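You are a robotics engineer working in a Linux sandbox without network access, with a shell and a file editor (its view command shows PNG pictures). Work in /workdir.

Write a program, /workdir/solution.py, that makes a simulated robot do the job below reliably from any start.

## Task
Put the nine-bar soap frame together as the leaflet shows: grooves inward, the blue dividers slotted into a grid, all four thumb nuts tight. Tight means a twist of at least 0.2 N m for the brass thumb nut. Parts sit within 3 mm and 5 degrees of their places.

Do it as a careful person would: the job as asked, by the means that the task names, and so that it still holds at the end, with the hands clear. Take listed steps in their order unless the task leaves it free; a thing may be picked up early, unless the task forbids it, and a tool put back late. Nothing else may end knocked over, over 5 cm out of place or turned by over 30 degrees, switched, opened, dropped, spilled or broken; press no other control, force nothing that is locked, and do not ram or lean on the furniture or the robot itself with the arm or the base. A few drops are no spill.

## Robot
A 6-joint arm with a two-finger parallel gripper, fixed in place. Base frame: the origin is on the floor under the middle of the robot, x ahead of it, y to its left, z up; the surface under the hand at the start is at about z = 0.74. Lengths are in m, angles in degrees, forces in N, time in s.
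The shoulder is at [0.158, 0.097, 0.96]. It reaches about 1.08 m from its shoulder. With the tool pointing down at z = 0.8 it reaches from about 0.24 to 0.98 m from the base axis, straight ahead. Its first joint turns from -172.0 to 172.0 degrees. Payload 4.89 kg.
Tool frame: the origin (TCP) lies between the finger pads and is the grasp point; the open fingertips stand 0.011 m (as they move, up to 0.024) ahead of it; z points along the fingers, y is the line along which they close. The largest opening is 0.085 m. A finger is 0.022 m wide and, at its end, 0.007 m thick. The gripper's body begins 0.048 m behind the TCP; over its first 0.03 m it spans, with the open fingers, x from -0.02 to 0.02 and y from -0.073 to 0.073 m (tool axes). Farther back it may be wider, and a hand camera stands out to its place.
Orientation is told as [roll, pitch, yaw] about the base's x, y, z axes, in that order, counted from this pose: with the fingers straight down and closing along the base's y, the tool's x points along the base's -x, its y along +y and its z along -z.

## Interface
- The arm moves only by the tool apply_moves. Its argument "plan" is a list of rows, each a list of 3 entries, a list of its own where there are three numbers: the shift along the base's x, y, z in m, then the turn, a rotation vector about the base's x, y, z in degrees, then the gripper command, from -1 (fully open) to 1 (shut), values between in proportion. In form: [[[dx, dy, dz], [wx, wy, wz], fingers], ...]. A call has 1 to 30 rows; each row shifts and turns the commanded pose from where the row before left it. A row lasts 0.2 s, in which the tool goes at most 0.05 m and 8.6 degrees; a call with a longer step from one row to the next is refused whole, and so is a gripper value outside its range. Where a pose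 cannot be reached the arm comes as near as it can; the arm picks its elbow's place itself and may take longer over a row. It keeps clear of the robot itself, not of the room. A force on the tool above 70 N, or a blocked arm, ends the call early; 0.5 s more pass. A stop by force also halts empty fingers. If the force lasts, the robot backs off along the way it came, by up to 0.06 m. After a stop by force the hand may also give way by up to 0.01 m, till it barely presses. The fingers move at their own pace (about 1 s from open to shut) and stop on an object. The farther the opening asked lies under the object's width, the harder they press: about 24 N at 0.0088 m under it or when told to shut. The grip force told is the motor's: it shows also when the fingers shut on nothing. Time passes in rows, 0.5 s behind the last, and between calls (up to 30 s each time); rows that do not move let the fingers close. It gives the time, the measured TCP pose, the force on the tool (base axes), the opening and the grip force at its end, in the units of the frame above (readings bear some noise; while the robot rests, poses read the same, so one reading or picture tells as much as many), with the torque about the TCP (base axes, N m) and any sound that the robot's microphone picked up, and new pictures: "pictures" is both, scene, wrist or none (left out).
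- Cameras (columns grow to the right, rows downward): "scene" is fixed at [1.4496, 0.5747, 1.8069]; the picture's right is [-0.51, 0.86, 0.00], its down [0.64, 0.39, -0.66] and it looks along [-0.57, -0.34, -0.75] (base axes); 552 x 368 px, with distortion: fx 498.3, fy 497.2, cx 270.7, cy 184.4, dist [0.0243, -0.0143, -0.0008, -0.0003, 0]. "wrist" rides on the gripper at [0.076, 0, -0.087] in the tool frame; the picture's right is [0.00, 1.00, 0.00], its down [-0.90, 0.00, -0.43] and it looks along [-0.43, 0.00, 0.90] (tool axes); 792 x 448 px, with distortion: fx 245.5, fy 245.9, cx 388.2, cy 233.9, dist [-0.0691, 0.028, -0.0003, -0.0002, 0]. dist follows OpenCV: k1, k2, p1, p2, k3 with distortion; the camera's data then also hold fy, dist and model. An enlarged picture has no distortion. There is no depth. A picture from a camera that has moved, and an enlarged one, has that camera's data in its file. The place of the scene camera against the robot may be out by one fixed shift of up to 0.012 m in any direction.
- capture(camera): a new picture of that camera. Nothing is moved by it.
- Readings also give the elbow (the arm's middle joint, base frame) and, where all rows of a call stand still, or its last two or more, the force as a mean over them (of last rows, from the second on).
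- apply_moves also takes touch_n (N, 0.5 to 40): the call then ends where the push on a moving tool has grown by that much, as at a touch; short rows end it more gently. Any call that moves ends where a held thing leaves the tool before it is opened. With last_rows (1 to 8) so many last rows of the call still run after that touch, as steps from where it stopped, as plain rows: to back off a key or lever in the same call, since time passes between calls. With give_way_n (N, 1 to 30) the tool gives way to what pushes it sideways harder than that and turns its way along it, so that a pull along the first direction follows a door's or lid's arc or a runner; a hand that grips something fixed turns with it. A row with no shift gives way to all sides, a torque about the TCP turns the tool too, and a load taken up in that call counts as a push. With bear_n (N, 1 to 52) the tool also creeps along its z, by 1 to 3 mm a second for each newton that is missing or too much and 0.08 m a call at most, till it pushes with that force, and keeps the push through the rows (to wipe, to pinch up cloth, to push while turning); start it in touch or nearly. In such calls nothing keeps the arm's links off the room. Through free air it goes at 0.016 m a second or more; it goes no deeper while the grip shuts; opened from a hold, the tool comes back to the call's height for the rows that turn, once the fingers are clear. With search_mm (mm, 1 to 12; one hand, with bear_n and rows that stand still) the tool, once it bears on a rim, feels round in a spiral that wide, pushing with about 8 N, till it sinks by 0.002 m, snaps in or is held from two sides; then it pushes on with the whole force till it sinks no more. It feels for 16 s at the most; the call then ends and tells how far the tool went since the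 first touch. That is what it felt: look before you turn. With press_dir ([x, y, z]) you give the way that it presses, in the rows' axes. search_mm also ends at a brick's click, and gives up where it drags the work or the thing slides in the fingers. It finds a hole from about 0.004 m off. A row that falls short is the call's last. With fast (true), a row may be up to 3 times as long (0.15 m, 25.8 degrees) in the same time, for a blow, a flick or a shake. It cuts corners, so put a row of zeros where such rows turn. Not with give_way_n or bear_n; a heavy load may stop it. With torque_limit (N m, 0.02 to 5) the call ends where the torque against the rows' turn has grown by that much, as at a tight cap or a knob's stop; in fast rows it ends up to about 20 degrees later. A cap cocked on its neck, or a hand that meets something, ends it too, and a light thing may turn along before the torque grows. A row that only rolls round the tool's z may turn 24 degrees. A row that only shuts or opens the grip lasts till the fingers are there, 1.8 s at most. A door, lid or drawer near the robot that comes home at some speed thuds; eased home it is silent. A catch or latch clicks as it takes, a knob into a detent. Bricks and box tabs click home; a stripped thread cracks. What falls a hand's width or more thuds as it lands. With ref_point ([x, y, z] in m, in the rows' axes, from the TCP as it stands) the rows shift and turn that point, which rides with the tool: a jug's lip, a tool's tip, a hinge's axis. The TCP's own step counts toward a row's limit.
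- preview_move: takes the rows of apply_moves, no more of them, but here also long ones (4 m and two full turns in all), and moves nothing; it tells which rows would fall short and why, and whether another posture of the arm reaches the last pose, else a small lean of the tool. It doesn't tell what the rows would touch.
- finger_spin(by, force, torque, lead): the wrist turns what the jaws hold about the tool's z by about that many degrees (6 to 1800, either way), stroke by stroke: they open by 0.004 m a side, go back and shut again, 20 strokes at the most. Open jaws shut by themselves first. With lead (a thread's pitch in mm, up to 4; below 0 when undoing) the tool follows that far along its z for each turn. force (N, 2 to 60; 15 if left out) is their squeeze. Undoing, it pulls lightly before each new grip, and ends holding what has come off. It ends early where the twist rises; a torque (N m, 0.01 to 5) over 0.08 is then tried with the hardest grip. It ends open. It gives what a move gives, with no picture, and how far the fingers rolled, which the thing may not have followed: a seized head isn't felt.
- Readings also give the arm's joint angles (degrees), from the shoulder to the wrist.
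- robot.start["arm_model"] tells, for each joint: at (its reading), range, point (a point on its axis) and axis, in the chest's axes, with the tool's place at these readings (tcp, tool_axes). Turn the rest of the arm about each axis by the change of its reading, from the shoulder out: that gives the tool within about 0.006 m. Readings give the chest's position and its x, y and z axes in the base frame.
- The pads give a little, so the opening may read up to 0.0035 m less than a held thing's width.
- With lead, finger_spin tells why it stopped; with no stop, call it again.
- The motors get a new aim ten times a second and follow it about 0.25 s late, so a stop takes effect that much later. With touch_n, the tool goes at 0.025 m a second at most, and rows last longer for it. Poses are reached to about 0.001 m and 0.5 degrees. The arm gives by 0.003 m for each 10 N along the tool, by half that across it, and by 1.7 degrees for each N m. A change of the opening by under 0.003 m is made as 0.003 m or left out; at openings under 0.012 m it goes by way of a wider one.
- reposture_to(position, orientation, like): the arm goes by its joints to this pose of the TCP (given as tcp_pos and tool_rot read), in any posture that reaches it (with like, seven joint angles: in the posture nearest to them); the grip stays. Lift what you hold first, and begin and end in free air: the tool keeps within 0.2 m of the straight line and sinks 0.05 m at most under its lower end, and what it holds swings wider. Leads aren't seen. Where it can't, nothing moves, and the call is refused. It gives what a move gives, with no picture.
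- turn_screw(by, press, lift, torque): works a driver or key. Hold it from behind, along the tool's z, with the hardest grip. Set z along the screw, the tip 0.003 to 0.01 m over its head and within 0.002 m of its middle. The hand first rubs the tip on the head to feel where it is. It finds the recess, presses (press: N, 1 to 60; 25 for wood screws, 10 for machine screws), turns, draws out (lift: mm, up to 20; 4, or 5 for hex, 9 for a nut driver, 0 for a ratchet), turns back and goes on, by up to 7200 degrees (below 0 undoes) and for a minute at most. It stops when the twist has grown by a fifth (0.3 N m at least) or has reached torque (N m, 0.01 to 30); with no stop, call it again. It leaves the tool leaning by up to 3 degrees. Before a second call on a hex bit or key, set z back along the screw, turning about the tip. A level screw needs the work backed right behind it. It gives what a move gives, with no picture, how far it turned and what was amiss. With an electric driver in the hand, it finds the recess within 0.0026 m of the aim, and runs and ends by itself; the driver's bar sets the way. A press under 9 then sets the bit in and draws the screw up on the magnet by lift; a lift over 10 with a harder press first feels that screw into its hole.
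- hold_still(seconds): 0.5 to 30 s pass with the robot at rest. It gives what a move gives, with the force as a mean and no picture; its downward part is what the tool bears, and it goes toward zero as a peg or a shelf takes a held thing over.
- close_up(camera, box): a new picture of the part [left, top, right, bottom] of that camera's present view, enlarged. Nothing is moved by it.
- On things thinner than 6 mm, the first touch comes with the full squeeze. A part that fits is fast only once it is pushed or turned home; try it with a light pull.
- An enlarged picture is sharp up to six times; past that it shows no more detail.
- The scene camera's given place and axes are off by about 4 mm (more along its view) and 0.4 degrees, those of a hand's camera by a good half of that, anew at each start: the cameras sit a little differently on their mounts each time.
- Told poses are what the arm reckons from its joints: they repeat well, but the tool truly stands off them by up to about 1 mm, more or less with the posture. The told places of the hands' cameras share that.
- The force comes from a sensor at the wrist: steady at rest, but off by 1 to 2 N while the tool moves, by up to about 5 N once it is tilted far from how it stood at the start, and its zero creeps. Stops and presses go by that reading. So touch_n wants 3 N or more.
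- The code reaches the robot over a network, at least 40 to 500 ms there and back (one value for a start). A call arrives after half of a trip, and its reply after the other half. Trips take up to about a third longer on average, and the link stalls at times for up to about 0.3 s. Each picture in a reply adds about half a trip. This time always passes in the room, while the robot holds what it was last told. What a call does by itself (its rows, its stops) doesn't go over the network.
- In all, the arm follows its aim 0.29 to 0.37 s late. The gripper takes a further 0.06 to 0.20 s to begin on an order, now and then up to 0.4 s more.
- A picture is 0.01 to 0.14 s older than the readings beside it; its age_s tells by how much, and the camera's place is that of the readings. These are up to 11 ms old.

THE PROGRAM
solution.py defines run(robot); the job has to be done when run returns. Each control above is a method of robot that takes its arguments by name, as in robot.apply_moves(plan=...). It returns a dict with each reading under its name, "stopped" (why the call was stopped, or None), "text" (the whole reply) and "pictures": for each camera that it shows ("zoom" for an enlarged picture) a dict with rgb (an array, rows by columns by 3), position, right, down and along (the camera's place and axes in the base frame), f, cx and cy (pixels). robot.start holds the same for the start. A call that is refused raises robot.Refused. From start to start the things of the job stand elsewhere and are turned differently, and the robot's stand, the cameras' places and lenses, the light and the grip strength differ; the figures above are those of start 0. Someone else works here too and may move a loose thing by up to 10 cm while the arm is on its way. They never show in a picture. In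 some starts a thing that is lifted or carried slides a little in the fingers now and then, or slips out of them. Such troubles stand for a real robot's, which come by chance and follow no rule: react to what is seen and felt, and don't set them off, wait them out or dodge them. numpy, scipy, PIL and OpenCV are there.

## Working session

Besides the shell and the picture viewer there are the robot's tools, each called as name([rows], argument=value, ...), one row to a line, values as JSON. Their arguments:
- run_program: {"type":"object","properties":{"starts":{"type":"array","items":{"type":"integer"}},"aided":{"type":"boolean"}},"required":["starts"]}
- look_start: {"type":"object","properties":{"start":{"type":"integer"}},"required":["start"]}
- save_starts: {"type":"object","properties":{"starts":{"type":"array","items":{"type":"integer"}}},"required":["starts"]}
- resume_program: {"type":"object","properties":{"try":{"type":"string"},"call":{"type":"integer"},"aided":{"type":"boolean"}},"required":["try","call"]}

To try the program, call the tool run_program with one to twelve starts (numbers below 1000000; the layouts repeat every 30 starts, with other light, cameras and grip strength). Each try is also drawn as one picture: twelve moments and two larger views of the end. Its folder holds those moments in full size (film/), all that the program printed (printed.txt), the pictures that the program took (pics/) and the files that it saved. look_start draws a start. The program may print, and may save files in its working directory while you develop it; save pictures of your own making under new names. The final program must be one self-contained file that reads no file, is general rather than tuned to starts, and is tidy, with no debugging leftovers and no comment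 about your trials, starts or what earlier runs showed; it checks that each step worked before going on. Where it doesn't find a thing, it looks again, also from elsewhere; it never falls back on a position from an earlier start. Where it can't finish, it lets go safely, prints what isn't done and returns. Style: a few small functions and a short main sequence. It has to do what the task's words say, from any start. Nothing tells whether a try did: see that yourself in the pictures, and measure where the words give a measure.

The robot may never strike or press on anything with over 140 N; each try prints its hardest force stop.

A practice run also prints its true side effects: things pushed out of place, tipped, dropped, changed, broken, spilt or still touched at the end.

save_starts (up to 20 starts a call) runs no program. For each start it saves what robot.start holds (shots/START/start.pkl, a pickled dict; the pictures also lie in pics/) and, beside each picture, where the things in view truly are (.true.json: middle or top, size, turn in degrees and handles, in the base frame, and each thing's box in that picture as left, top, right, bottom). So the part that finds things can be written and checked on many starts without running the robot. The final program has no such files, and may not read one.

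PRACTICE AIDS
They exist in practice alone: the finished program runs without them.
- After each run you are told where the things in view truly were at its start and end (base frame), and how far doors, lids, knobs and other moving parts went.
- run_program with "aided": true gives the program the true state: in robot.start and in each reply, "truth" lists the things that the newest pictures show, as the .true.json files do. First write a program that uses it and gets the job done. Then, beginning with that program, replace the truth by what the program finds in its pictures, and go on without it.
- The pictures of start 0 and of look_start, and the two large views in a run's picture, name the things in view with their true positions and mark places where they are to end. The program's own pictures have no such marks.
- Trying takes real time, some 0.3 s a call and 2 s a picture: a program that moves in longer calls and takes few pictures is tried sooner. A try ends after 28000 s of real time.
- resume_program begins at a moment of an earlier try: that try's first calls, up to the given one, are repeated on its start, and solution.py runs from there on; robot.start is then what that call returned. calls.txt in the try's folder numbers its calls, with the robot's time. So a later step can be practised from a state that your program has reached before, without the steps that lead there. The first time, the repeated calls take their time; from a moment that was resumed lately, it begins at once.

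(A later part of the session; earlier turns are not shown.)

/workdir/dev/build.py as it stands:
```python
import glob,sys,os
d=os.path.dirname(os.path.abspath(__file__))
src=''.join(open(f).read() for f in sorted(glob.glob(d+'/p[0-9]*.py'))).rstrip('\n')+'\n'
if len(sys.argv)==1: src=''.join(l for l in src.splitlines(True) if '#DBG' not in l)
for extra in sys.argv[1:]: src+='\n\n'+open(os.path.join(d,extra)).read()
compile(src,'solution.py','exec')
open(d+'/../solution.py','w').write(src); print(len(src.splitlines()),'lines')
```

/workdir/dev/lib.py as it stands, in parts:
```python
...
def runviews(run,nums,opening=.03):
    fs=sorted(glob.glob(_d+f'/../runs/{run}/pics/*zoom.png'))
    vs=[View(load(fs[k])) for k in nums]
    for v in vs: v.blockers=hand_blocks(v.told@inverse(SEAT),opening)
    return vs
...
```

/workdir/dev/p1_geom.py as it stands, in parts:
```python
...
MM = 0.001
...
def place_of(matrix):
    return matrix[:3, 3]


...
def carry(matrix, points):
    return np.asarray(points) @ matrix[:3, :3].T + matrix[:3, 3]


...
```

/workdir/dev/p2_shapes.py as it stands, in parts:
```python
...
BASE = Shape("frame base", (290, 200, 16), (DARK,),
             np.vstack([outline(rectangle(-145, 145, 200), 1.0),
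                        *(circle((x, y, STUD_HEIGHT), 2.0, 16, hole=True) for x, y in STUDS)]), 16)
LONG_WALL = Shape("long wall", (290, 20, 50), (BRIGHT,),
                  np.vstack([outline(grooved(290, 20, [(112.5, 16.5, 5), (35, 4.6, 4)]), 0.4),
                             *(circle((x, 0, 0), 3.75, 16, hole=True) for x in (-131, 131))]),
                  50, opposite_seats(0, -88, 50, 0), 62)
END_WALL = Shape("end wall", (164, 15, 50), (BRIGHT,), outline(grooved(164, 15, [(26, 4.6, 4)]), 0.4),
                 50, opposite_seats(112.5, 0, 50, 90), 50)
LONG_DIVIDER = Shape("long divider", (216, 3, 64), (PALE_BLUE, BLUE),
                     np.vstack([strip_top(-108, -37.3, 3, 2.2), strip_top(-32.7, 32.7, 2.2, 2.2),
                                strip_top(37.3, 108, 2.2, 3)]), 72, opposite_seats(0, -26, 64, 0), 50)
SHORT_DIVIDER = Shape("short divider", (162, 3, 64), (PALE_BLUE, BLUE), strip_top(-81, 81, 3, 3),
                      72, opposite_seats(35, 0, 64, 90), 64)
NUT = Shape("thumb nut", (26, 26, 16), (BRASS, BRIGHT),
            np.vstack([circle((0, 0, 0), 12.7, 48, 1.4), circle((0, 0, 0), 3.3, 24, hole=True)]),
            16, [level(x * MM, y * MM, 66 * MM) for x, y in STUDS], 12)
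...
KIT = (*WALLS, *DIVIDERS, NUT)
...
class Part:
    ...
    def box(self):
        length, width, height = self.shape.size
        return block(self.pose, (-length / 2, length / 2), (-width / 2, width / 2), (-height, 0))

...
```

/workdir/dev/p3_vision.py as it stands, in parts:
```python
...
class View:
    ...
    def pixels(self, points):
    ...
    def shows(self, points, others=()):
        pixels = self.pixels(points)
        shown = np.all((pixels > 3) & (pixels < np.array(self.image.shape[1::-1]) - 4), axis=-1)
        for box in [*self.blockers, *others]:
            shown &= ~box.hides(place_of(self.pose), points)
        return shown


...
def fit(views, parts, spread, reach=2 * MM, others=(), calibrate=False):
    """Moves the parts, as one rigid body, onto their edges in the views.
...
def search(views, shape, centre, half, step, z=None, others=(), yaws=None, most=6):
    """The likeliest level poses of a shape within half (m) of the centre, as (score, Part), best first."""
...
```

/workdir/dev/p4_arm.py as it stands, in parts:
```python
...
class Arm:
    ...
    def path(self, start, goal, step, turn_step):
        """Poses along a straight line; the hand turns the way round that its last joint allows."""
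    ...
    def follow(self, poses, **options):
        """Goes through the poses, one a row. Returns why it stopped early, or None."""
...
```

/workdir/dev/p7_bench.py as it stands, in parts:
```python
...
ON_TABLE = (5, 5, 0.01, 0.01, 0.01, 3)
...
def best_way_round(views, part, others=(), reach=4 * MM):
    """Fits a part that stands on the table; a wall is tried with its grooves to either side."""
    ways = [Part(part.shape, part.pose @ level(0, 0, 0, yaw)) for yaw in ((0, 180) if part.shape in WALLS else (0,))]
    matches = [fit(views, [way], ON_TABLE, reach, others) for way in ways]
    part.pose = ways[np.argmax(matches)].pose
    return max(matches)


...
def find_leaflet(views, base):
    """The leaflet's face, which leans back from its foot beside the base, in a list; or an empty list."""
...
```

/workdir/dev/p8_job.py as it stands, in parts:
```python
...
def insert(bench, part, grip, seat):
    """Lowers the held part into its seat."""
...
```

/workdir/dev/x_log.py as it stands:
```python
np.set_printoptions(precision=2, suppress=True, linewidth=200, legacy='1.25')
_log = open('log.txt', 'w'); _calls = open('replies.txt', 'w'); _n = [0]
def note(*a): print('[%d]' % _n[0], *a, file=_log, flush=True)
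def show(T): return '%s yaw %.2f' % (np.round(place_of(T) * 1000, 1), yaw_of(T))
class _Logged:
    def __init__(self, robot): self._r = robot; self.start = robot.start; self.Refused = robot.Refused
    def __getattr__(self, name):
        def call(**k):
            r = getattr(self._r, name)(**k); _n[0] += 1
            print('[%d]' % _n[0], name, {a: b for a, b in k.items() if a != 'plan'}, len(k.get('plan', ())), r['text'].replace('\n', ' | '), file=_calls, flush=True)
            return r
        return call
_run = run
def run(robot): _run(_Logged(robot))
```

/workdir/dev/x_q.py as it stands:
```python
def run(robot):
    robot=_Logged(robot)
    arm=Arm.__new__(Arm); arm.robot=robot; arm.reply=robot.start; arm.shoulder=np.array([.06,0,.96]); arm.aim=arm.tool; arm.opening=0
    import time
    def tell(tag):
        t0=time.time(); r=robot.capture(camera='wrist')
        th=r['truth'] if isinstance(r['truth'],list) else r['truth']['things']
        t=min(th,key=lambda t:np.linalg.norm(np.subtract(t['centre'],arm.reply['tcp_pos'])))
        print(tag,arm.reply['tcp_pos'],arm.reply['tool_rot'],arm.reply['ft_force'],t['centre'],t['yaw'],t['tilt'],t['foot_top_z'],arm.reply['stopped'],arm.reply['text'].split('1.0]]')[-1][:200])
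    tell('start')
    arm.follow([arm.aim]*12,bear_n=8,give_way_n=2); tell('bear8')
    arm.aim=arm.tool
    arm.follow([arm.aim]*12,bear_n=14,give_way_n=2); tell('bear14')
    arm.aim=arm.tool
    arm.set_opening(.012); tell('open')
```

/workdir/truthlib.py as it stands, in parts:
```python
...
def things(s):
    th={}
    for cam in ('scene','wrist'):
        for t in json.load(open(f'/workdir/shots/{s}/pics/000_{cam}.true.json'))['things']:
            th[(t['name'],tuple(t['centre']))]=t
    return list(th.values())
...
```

View /workdir/pics/m.png

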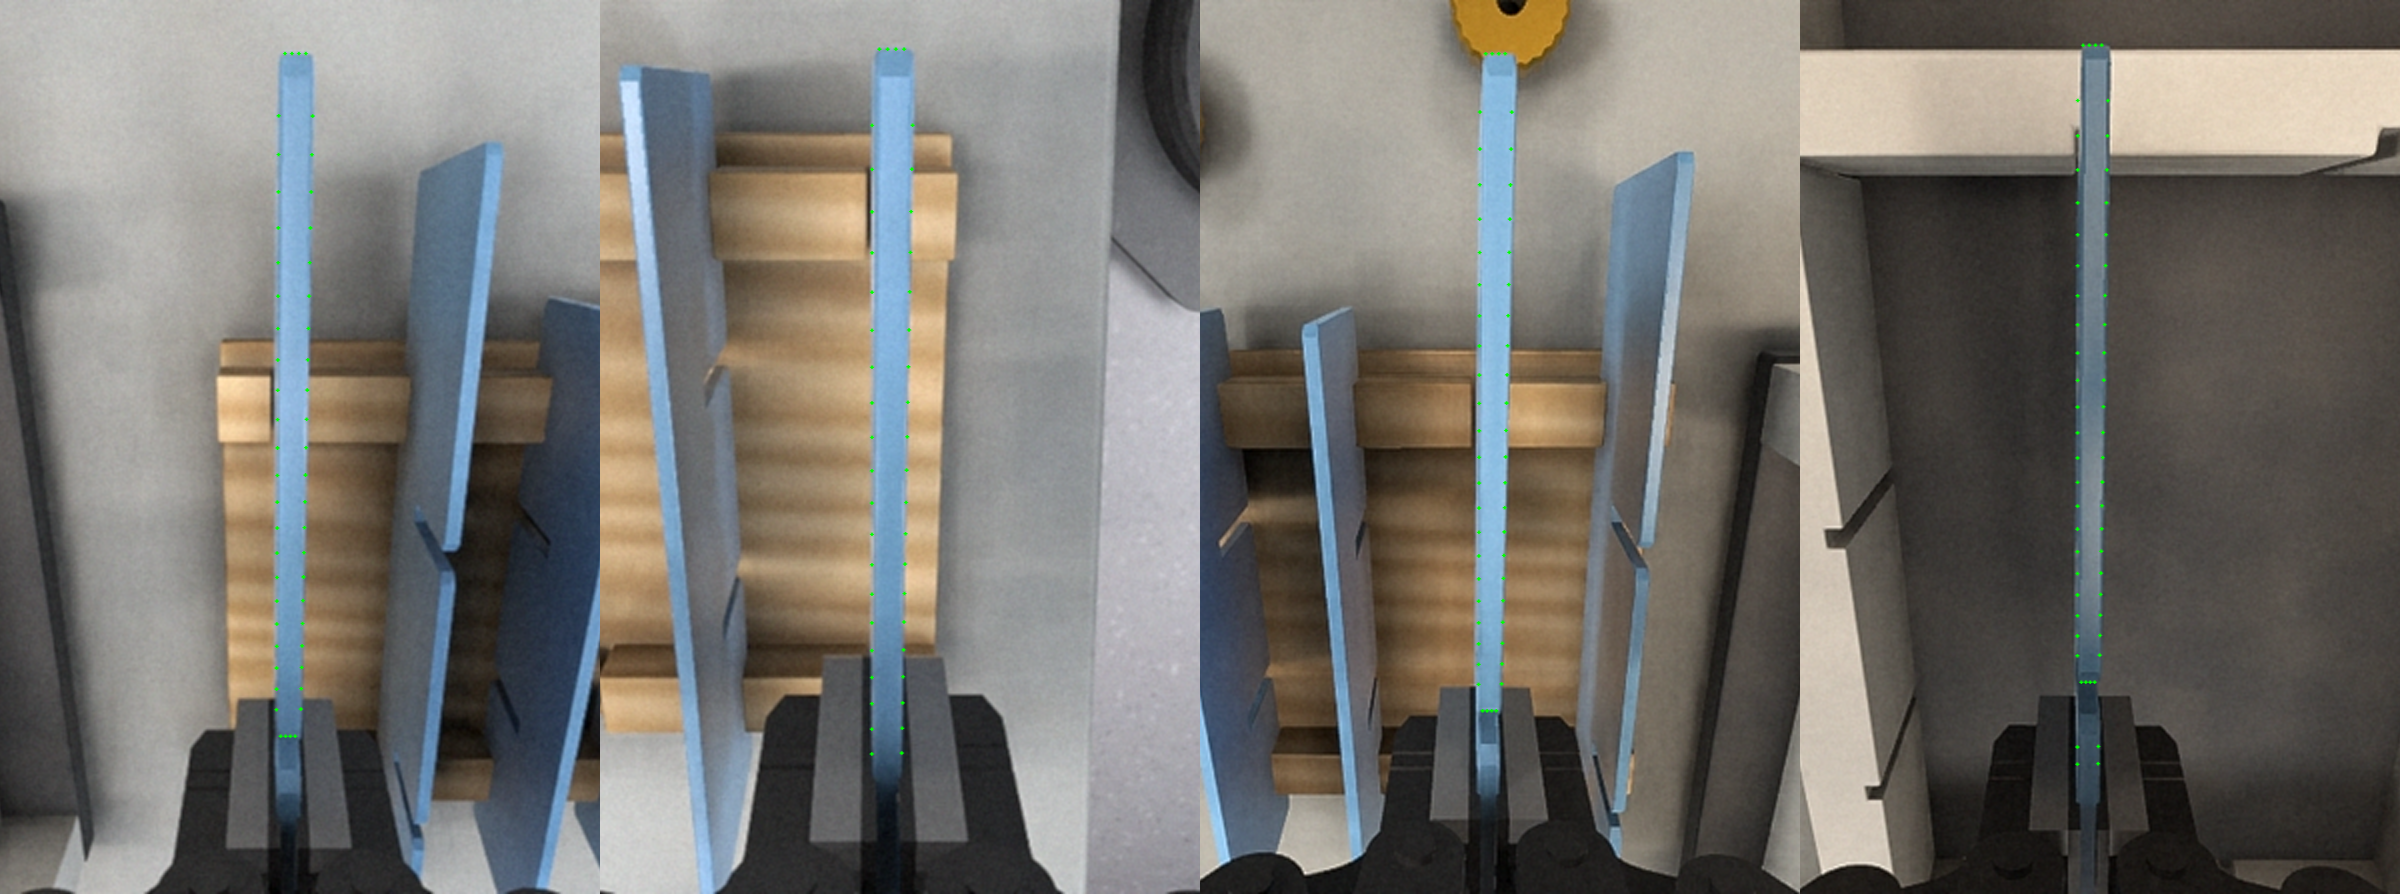

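```bash
cd /workdir; python3 - <<'E'
p='dev/x_q.py'; s=open(p).read()
s=s.replace("t=min(th,key=lambda t:np.linalg.norm(np.subtract(t['centre'],arm.reply['tcp_pos'])))","print([(t['name'][:9],t['centre'],t['yaw'],t['tilt'],t['foot_top_z']) for t in th if t['centre'][2]>.781 and 'lea' not in t['name']]); robot.close_up(camera='scene',box=[200,120,340,215]); t=min(th,key=lambda t:np.linalg.norm(np.subtract(t['centre'],arm.reply['tcp_pos'])))")
s=s.replace("    arm.follow([arm.aim]*12,bear_n=14,give_way_n=2); tell('bear14')\n","")
open(p,'w').write(s)
E
cd dev; python3 build.py x_log.py x_q.py
```

```text
1132 lines
```

resume_program(try="020_start0", call=235, aided=true)

```text
start 0: the program ran to its end; ended at 494 s after 8 calls; force stops 0; side effects: none; picture: runs/022_start0/film.png
truly, at the start (base frame, m): frame base middle [0.694, 0.068, 0.779], turned 177.0 degrees; long wall middle [0.903, 0.129, 0.765], turned 93.0 degrees; end wall middle [0.893, -0.103, 0.765], turned 176.0 degrees; long divider strip middle [0.485, 0.083, 0.78], turned -94.0 degrees; short divider strip middle [0.418, 0.088, 0.78], turned -94.0 degrees; long wall middle [1.004, 0.155, 0.765], turned 68.0 degrees; end wall middle [0.422, -0.074, 0.765], turned 11.0 degrees; long divider strip middle [0.451, 0.086, 0.78], turned -94.0 degrees; short divider strip middle [0.384, 0.091, 0.78], turned -94.0 degrees; brass thumb nut middle [0.743, 0.214, 0.748], turned -160.0 degrees; brass thumb nut middle [0.446, 0.251, 0.748], turned 159.0 degrees; brass thumb nut middle [0.576, 0.263, 0.748], turned 24.0 degrees; brass thumb nut middle [0.509, 0.245, 0.748], turned 71.0 degrees; leaflet middle [0.652, -0.242, 0.873], turned -179.0 degrees; divider holder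 middle [0.434, 0.087, 0.752], turned 176.0 degrees
truly, at the end (base frame, m): frame base middle [0.694, 0.068, 0.779], turned 177.0 degrees; long wall middle [0.69, -0.019, 0.781], turned -3.0 degrees; end wall middle [0.582, 0.076, 0.781], turned -93.0 degrees; long divider strip middle [0.696, 0.095, 0.788], turned 176.0 degrees; short divider strip middle [0.418, 0.088, 0.78], turned -94.0 degrees; long wall middle [0.7, 0.157, 0.781], turned 177.0 degrees; end wall middle [0.807, 0.062, 0.781], turned 87.0 degrees; long divider strip middle [0.693, 0.043, 0.788], turned -3.0 degrees; short divider strip middle [0.66, 0.07, 0.788], turned 87.0 degrees; brass thumb nut middle [0.743, 0.214, 0.748], turned -160.0 degrees; brass thumb nut middle [0.446, 0.251, 0.748], turned 159.0 degrees; brass thumb nut middle [0.576, 0.263, 0.748], turned 24.0 degrees; brass thumb nut middle [0.509, 0.245, 0.748], turned 71.0 degrees; divider holder middle [0.435, 0.087, 0.752], turned 176.0 degrees; leaflet middle [0.652, -0.242, 0.873], turned -179.0 degrees
[('long divi', [0.696, 0.095, 0.788], 176.0, 0, [0.756, 0.82]), ('long divi', [0.693, 0.043, 0.788], -3.0, 0, [0.756, 0.82]), ('short div', [0.66, 0.07, 0.788], 87.0, 0, [0.756, 0.82])]
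start [0.6598, 0.0708, 0.8165] [-0.3, 0.1, -93.0] [-1.3, 0.8, 1.5] [0.66, 0.07, 0.788] 87.0 0 [0.756, 0.82] stopped in row 5: the force on the tool changed by as much as was asked; the commanded pose now lies on the row's line, as far along as the tool got 
stopped in row 5: the force on the tool changed by as much as was asked; the commanded pose now lies on the row's line, as far along as the tool got
[('long divi', [0.696, 0.095, 0.788], 176.0, 0, [0.756, 0.82]), ('long divi', [0.693, 0.043, 0.788], -3.0, 0, [0.756, 0.82]), ('short div', [0.66, 0.07, 0.788], 87.0, 0, [0.756, 0.82])]
bear8 [0.6598, 0.0708, 0.8165] [0.0, 0.0, -93.0] [0.7, -0.5, 6.5] [0.66, 0.07, 0.788] 87.0 0 [0.756, 0.82] None 
[('long divi', [0.696, 0.095, 0.788], 176.0, 0, [0.756, 0.82]), ('long divi', [0.693, 0.043, 0.788], -3.0, 0, [0.756, 0.82]), ('short div', [0.66, 0.07, 0.788], 87.0, 0, [0.756, 0.82])]
open [0.6597, 0.0708, 0.8165] [0.0, 0.0, -93.0] [-0.7, 0.4, 0.8] [0.66, 0.07, 0.788] 87.0 0 [0.756, 0.82] None
```

```bash
cd /workdir; grep -h search runs/020_start0/log.txt runs/020_start16/log.txt runs/015_start19/log.txt | sed -E "s/ +/ /g; s/ yaw [-0-9.]+//g; s/\.[0-9]+ / /g; s/'//g" | cut -c1-200; cat dev/t6.py
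```

```text
[16] search long wall [(1.51, [902 128 790. ]), (1.49, [1003 155. 790. ]), (0.59, [830 -96 790. ])]
[16] search end wall [(1.78, [422. -72 790. ]), (1.74, [ 891 -102 790. ]), (0.76, [623 532 790. ])]
[16] search long divider [(1.61, [449 86 812. ]), (1.59, [484 84. 812. ]), (0.68, [ 507 -180 812. ])]
[16] search short divider [(1.63, [418 88 812. ]), (1.58, [384 91. 812. ]), (1.29, [548. 532 812. ])]
[16] search thumb nut [(1.82, [508 244 756. ]), (1.79, [741 213 756. ]), (1.71, [575 262 756. ]), (1.61, [444 251 756. ]), (0.46, [1086 303 756. ])]
[45] search long wall [(1.22, [1004 154 790. ]), (0.5, [1176 113 790. ])]
[16] search long wall [(1.81, [ 655 -263 790. ]), (1.68, [ 732 -154 790. ]), (0.67, [874 -39 790. ])]
[16] search end wall [(1.79, [ 669 -474 790. ]), (1.74, [ 515 -642. 790. ]), (0.97, [877 16 790. ])]
[16] search long divider [(1.7, [ 340 -540 812. ]), (1.65, [ 315 -563 812. ]), (0.9, [ 296 -590. 812. ])]
[16] search short divider [(1.67, [ 266. -606 812. ]), (1.13, [814 40 812. ]), (0.99, [ 293 -586 812. ])]
[16] search thumb nut [(1.88, [ 465 -229 756. ]), (1.86, [ 678. -175 756. ]), (1.79, [ 225 -452 756. ]), (1.63, [ 174 -523 756. ]), (1.07, [777 40 756. ])]
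[16] search long wall [(1.48, [518 418 790. ]), (1.48, [451 438 790. ]), (0.69, [212 680 790. ])]
[16] search end wall [(1.79, [755 400 790. ]), (1.54, [628 569 790. ]), (1.0, [195 660 790. ])]
[16] search long divider [(1.69, [753 78 812. ]), (1.6, [779. 56. 812.]), (1.01, [845 32 812. ])]
[16] search short divider [(1.61, [827 12. 812. ]), (1.04, [192. 577 812. ]), (1.03, [804 37 812. ])]
[16] search thumb nut [(1.86, [586. 127 756. ]), (1.82, [638 55 756. ]), (1.81, [465 270 756. ]), (1.75, [427 557 756. ]), (1.08, [287 674 756. ])]
[199] search short divider [(1.63, [802 34 812. ]), (0.77, [574 371 812. ])]
from t5 import *
def job(s):
    out=[f'== {s}']; vs=views(s); th=things(s); M,B=pickle.load(open(f'/tmp/cal{s}.pkl','rb'))
    for v in vs: v.mount=M
    hv=[vs[0],vs[4]]
    for name,shape in NAMES.items():
        t0=time.time(); tr=[t for t in th if t['name']==name]
        f=search(hv,shape,place_of(B),.45,2*MM,most=len(tr)+2)
        line=[]
        for sc,p in f:
            best=None
            for flip in ((0,180) if 'wall' in name else (0,)):
                q=Part(shape,p.pose@level(0,0,0,flip)); m=fit(hv,[q],[4,4,1e-3,1e-3,1e-3,2],reach=4*MM)
                if best is None or m>best[0]: best=(m,q,best[0] if best else 0)
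                else: best=(best[0],best[1],m)
            m,q,m2=best
            t=min(tr,key=lambda t:np.linalg.norm(np.array(t['centre'][:2])-place_of(q.pose)[:2]))
            d=(place_of(q.pose)[:2]-t['centre'][:2])/MM
            line.append('%.2f/%.2f(%.2f) %s'%(sc,m,m2,'OK %.0f,%.0f y%.0f'%(*d,wrapped(yaw_of(q.pose)-t['yaw'],360 if 'wall' in name else 180) if shape is not NUT else 0) if np.linalg.norm(d)<8 else 'x%d'%np.linalg.norm(d)))
        out.append(' %-14s %.1fs '%(shape.name,time.time()-t0)+' | '.join(line))
    return '\n'.join(out)
if __name__=='__main__':
    for o in Pool(2).map(job,range(10)): print(o)
```

```bash
cd /workdir/dev; cat > t2.py <<'E'
import sys; sys.path.insert(0,'..')
from lib import *; from truthlib import *
import re
from multiprocessing import Pool
NAMES={'long wall':LONG_WALL,'end wall':END_WALL,'long divider strip':LONG_DIVIDER,'short divider strip':SHORT_DIVIDER,'brass thumb nut':NUT}
def job(a):
    run,s=a; th=things(s); T=[t for t in th if t['name']=='frame base'][0]
    vs=runviews(run,range(5) if run.startswith('008') else range(1,7))
    b=search([vs[0]],BASE,np.array(T['centre']),.03,3*MM,yaws=T['yaw']+np.arange(-3,3,1.))[0][1]
    fit(vs,[b],ON_TABLE,8*MM,calibrate=True); fit(vs,[b],ON_TABLE,calibrate=True)
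    hv=[vs[0],vs[4]] if run.startswith('008') else vs[:3]
    leaf=find_leaflet(hv,b); rows=[]
    for name,shape in NAMES.items():
        tr=[t for t in th if t['name']==name]
        for sc,p in search(hv,shape,place_of(b.pose),.48,2*MM,others=[l.box() for l in leaf],most=8):
            m=best_way_round(hv,p,[b.box()])
            d=min(np.linalg.norm(np.array(t['centre'][:2])-place_of(p.pose)[:2]) for t in tr)/MM
            dd=min(np.linalg.norm(np.array(t['centre'][:2])-place_of(p.pose)[:2]) for t in th if t['name'] in NAMES)/MM
            pts=carry(p.pose,np.array([(x,0,0) for x in np.linspace(-.4,.4,12)*shape.size[0]])*MM); cols=[]
            for v in hv:
                uv=v.pixels(pts[v.shows(pts)]).round().astype(int); cols+=list(v.image[uv[:,1],uv[:,0]])
            c=np.median(cols,axis=0) if cols else np.ones(3)
            if sc+m>.85 and (d<8 or dd>60): rows.append((shape.name,d<8,s,round(sc+m,2),round(float((c[2]-c[0])/c.mean()),2),round(float((c[0]-2*c[1]+c[2])/c.mean()),2),int(c.mean())))
    return rows
def note(*a): pass
import lib; lib.note=note
if __name__=='__main__':
    R=sum(Pool(2).map(job,[(f'008_start{s}',s) for s in range(10)]+[('020_start0',0),('020_start2',2),('020_start3',3),('020_start16',16),('015_start19',19)]),[])
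    for shape in KIT:
        t=np.array([r[3:] for r in R if r[0]==shape.name and r[1]])
        print(shape.name,len(t),'min',t.min(0),'max',t.max(0),'low scores',np.sort(t[:,0])[:6])
        print('   false',[r[2:] for r in R if r[0]==shape.name and not r[1]][:12])
E
time python3 t2.py | sed 's/np.float64//g' | cut -c1-520
```

```text
long wall 30 min [  1.07  -0.08  -0.03 196.  ] max [  1.84   0.     0.01 255.  ] low scores [1.07 1.4  1.45 1.45 1.47 1.5 ]
   false []
end wall 26 min [  1.57  -0.07  -0.03 221.  ] max [  1.83   0.     0.02 255.  ] low scores [1.57 1.72 1.73 1.73 1.74 1.74]
   false [(1, (0.96), -0.02, -0.01, 242), (1, (0.95), -0.02, -0.01, 242), (1, (0.93), -0.03, -0.01, 241), (2, (0.94), 0.0, -0.01, 252), (2, (0.97), 0.0, -0.0, 252), (2, (0.94), 0.0, -0.0, 251), (3, (0.92), -0.06, 0.0, 244), (3, (0.92), -0.05, -0.01, 245), (4, (0.94), 0.0, -0.01, 254), (4, (0.91), 0.0, -0.02, 253), (4, (0.89), 0.0, -0.01, 254), (5, (0.92), -0.02, -0.02, 243)]
long divider 30 min [  1.54   0.05  -0.11 153.  ] max [  1.73   0.4    0.04 251.  ] low scores [1.54 1.55 1.58 1.58 1.59 1.6 ]
   false [(3, (1.0), -0.02, 0.05, 142)]
short divider 26 min [  1.01   0.03  -0.08 177.  ] max [  1.74   0.33   0.04 252.  ] low scores [1.01 1.08 1.47 1.5  1.54 1.55]
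   false [(4, (0.86), 0.28, 0.03, 163), (5, (0.85), 0.28, -0.06, 198), (3, (1.1), -0.03, 0.04, 138), (16, (0.99), 0.21, -0.05, 228), (16, (0.93), -0.62, -0.04, 191)]
thumb nut 60 min [ 1.4  -1.24 -0.5  91.  ] max [  1.89  -0.09  -0.07 242.  ] low scores [1.4  1.61 1.62 1.63 1.67 1.67]
   false [(0, (0.88), 0.01, -0.01, 254), (0, (0.88), -0.0, 0.01, 244), (16, (1.05), -0.79, -0.05, 153), (19, (1.01), -0.7, -0.03, 159), (19, (0.91), -0.63, -0.01, 190)]
real	3m19.948s
user	6m7.:00s
sys	0m5.086s
```

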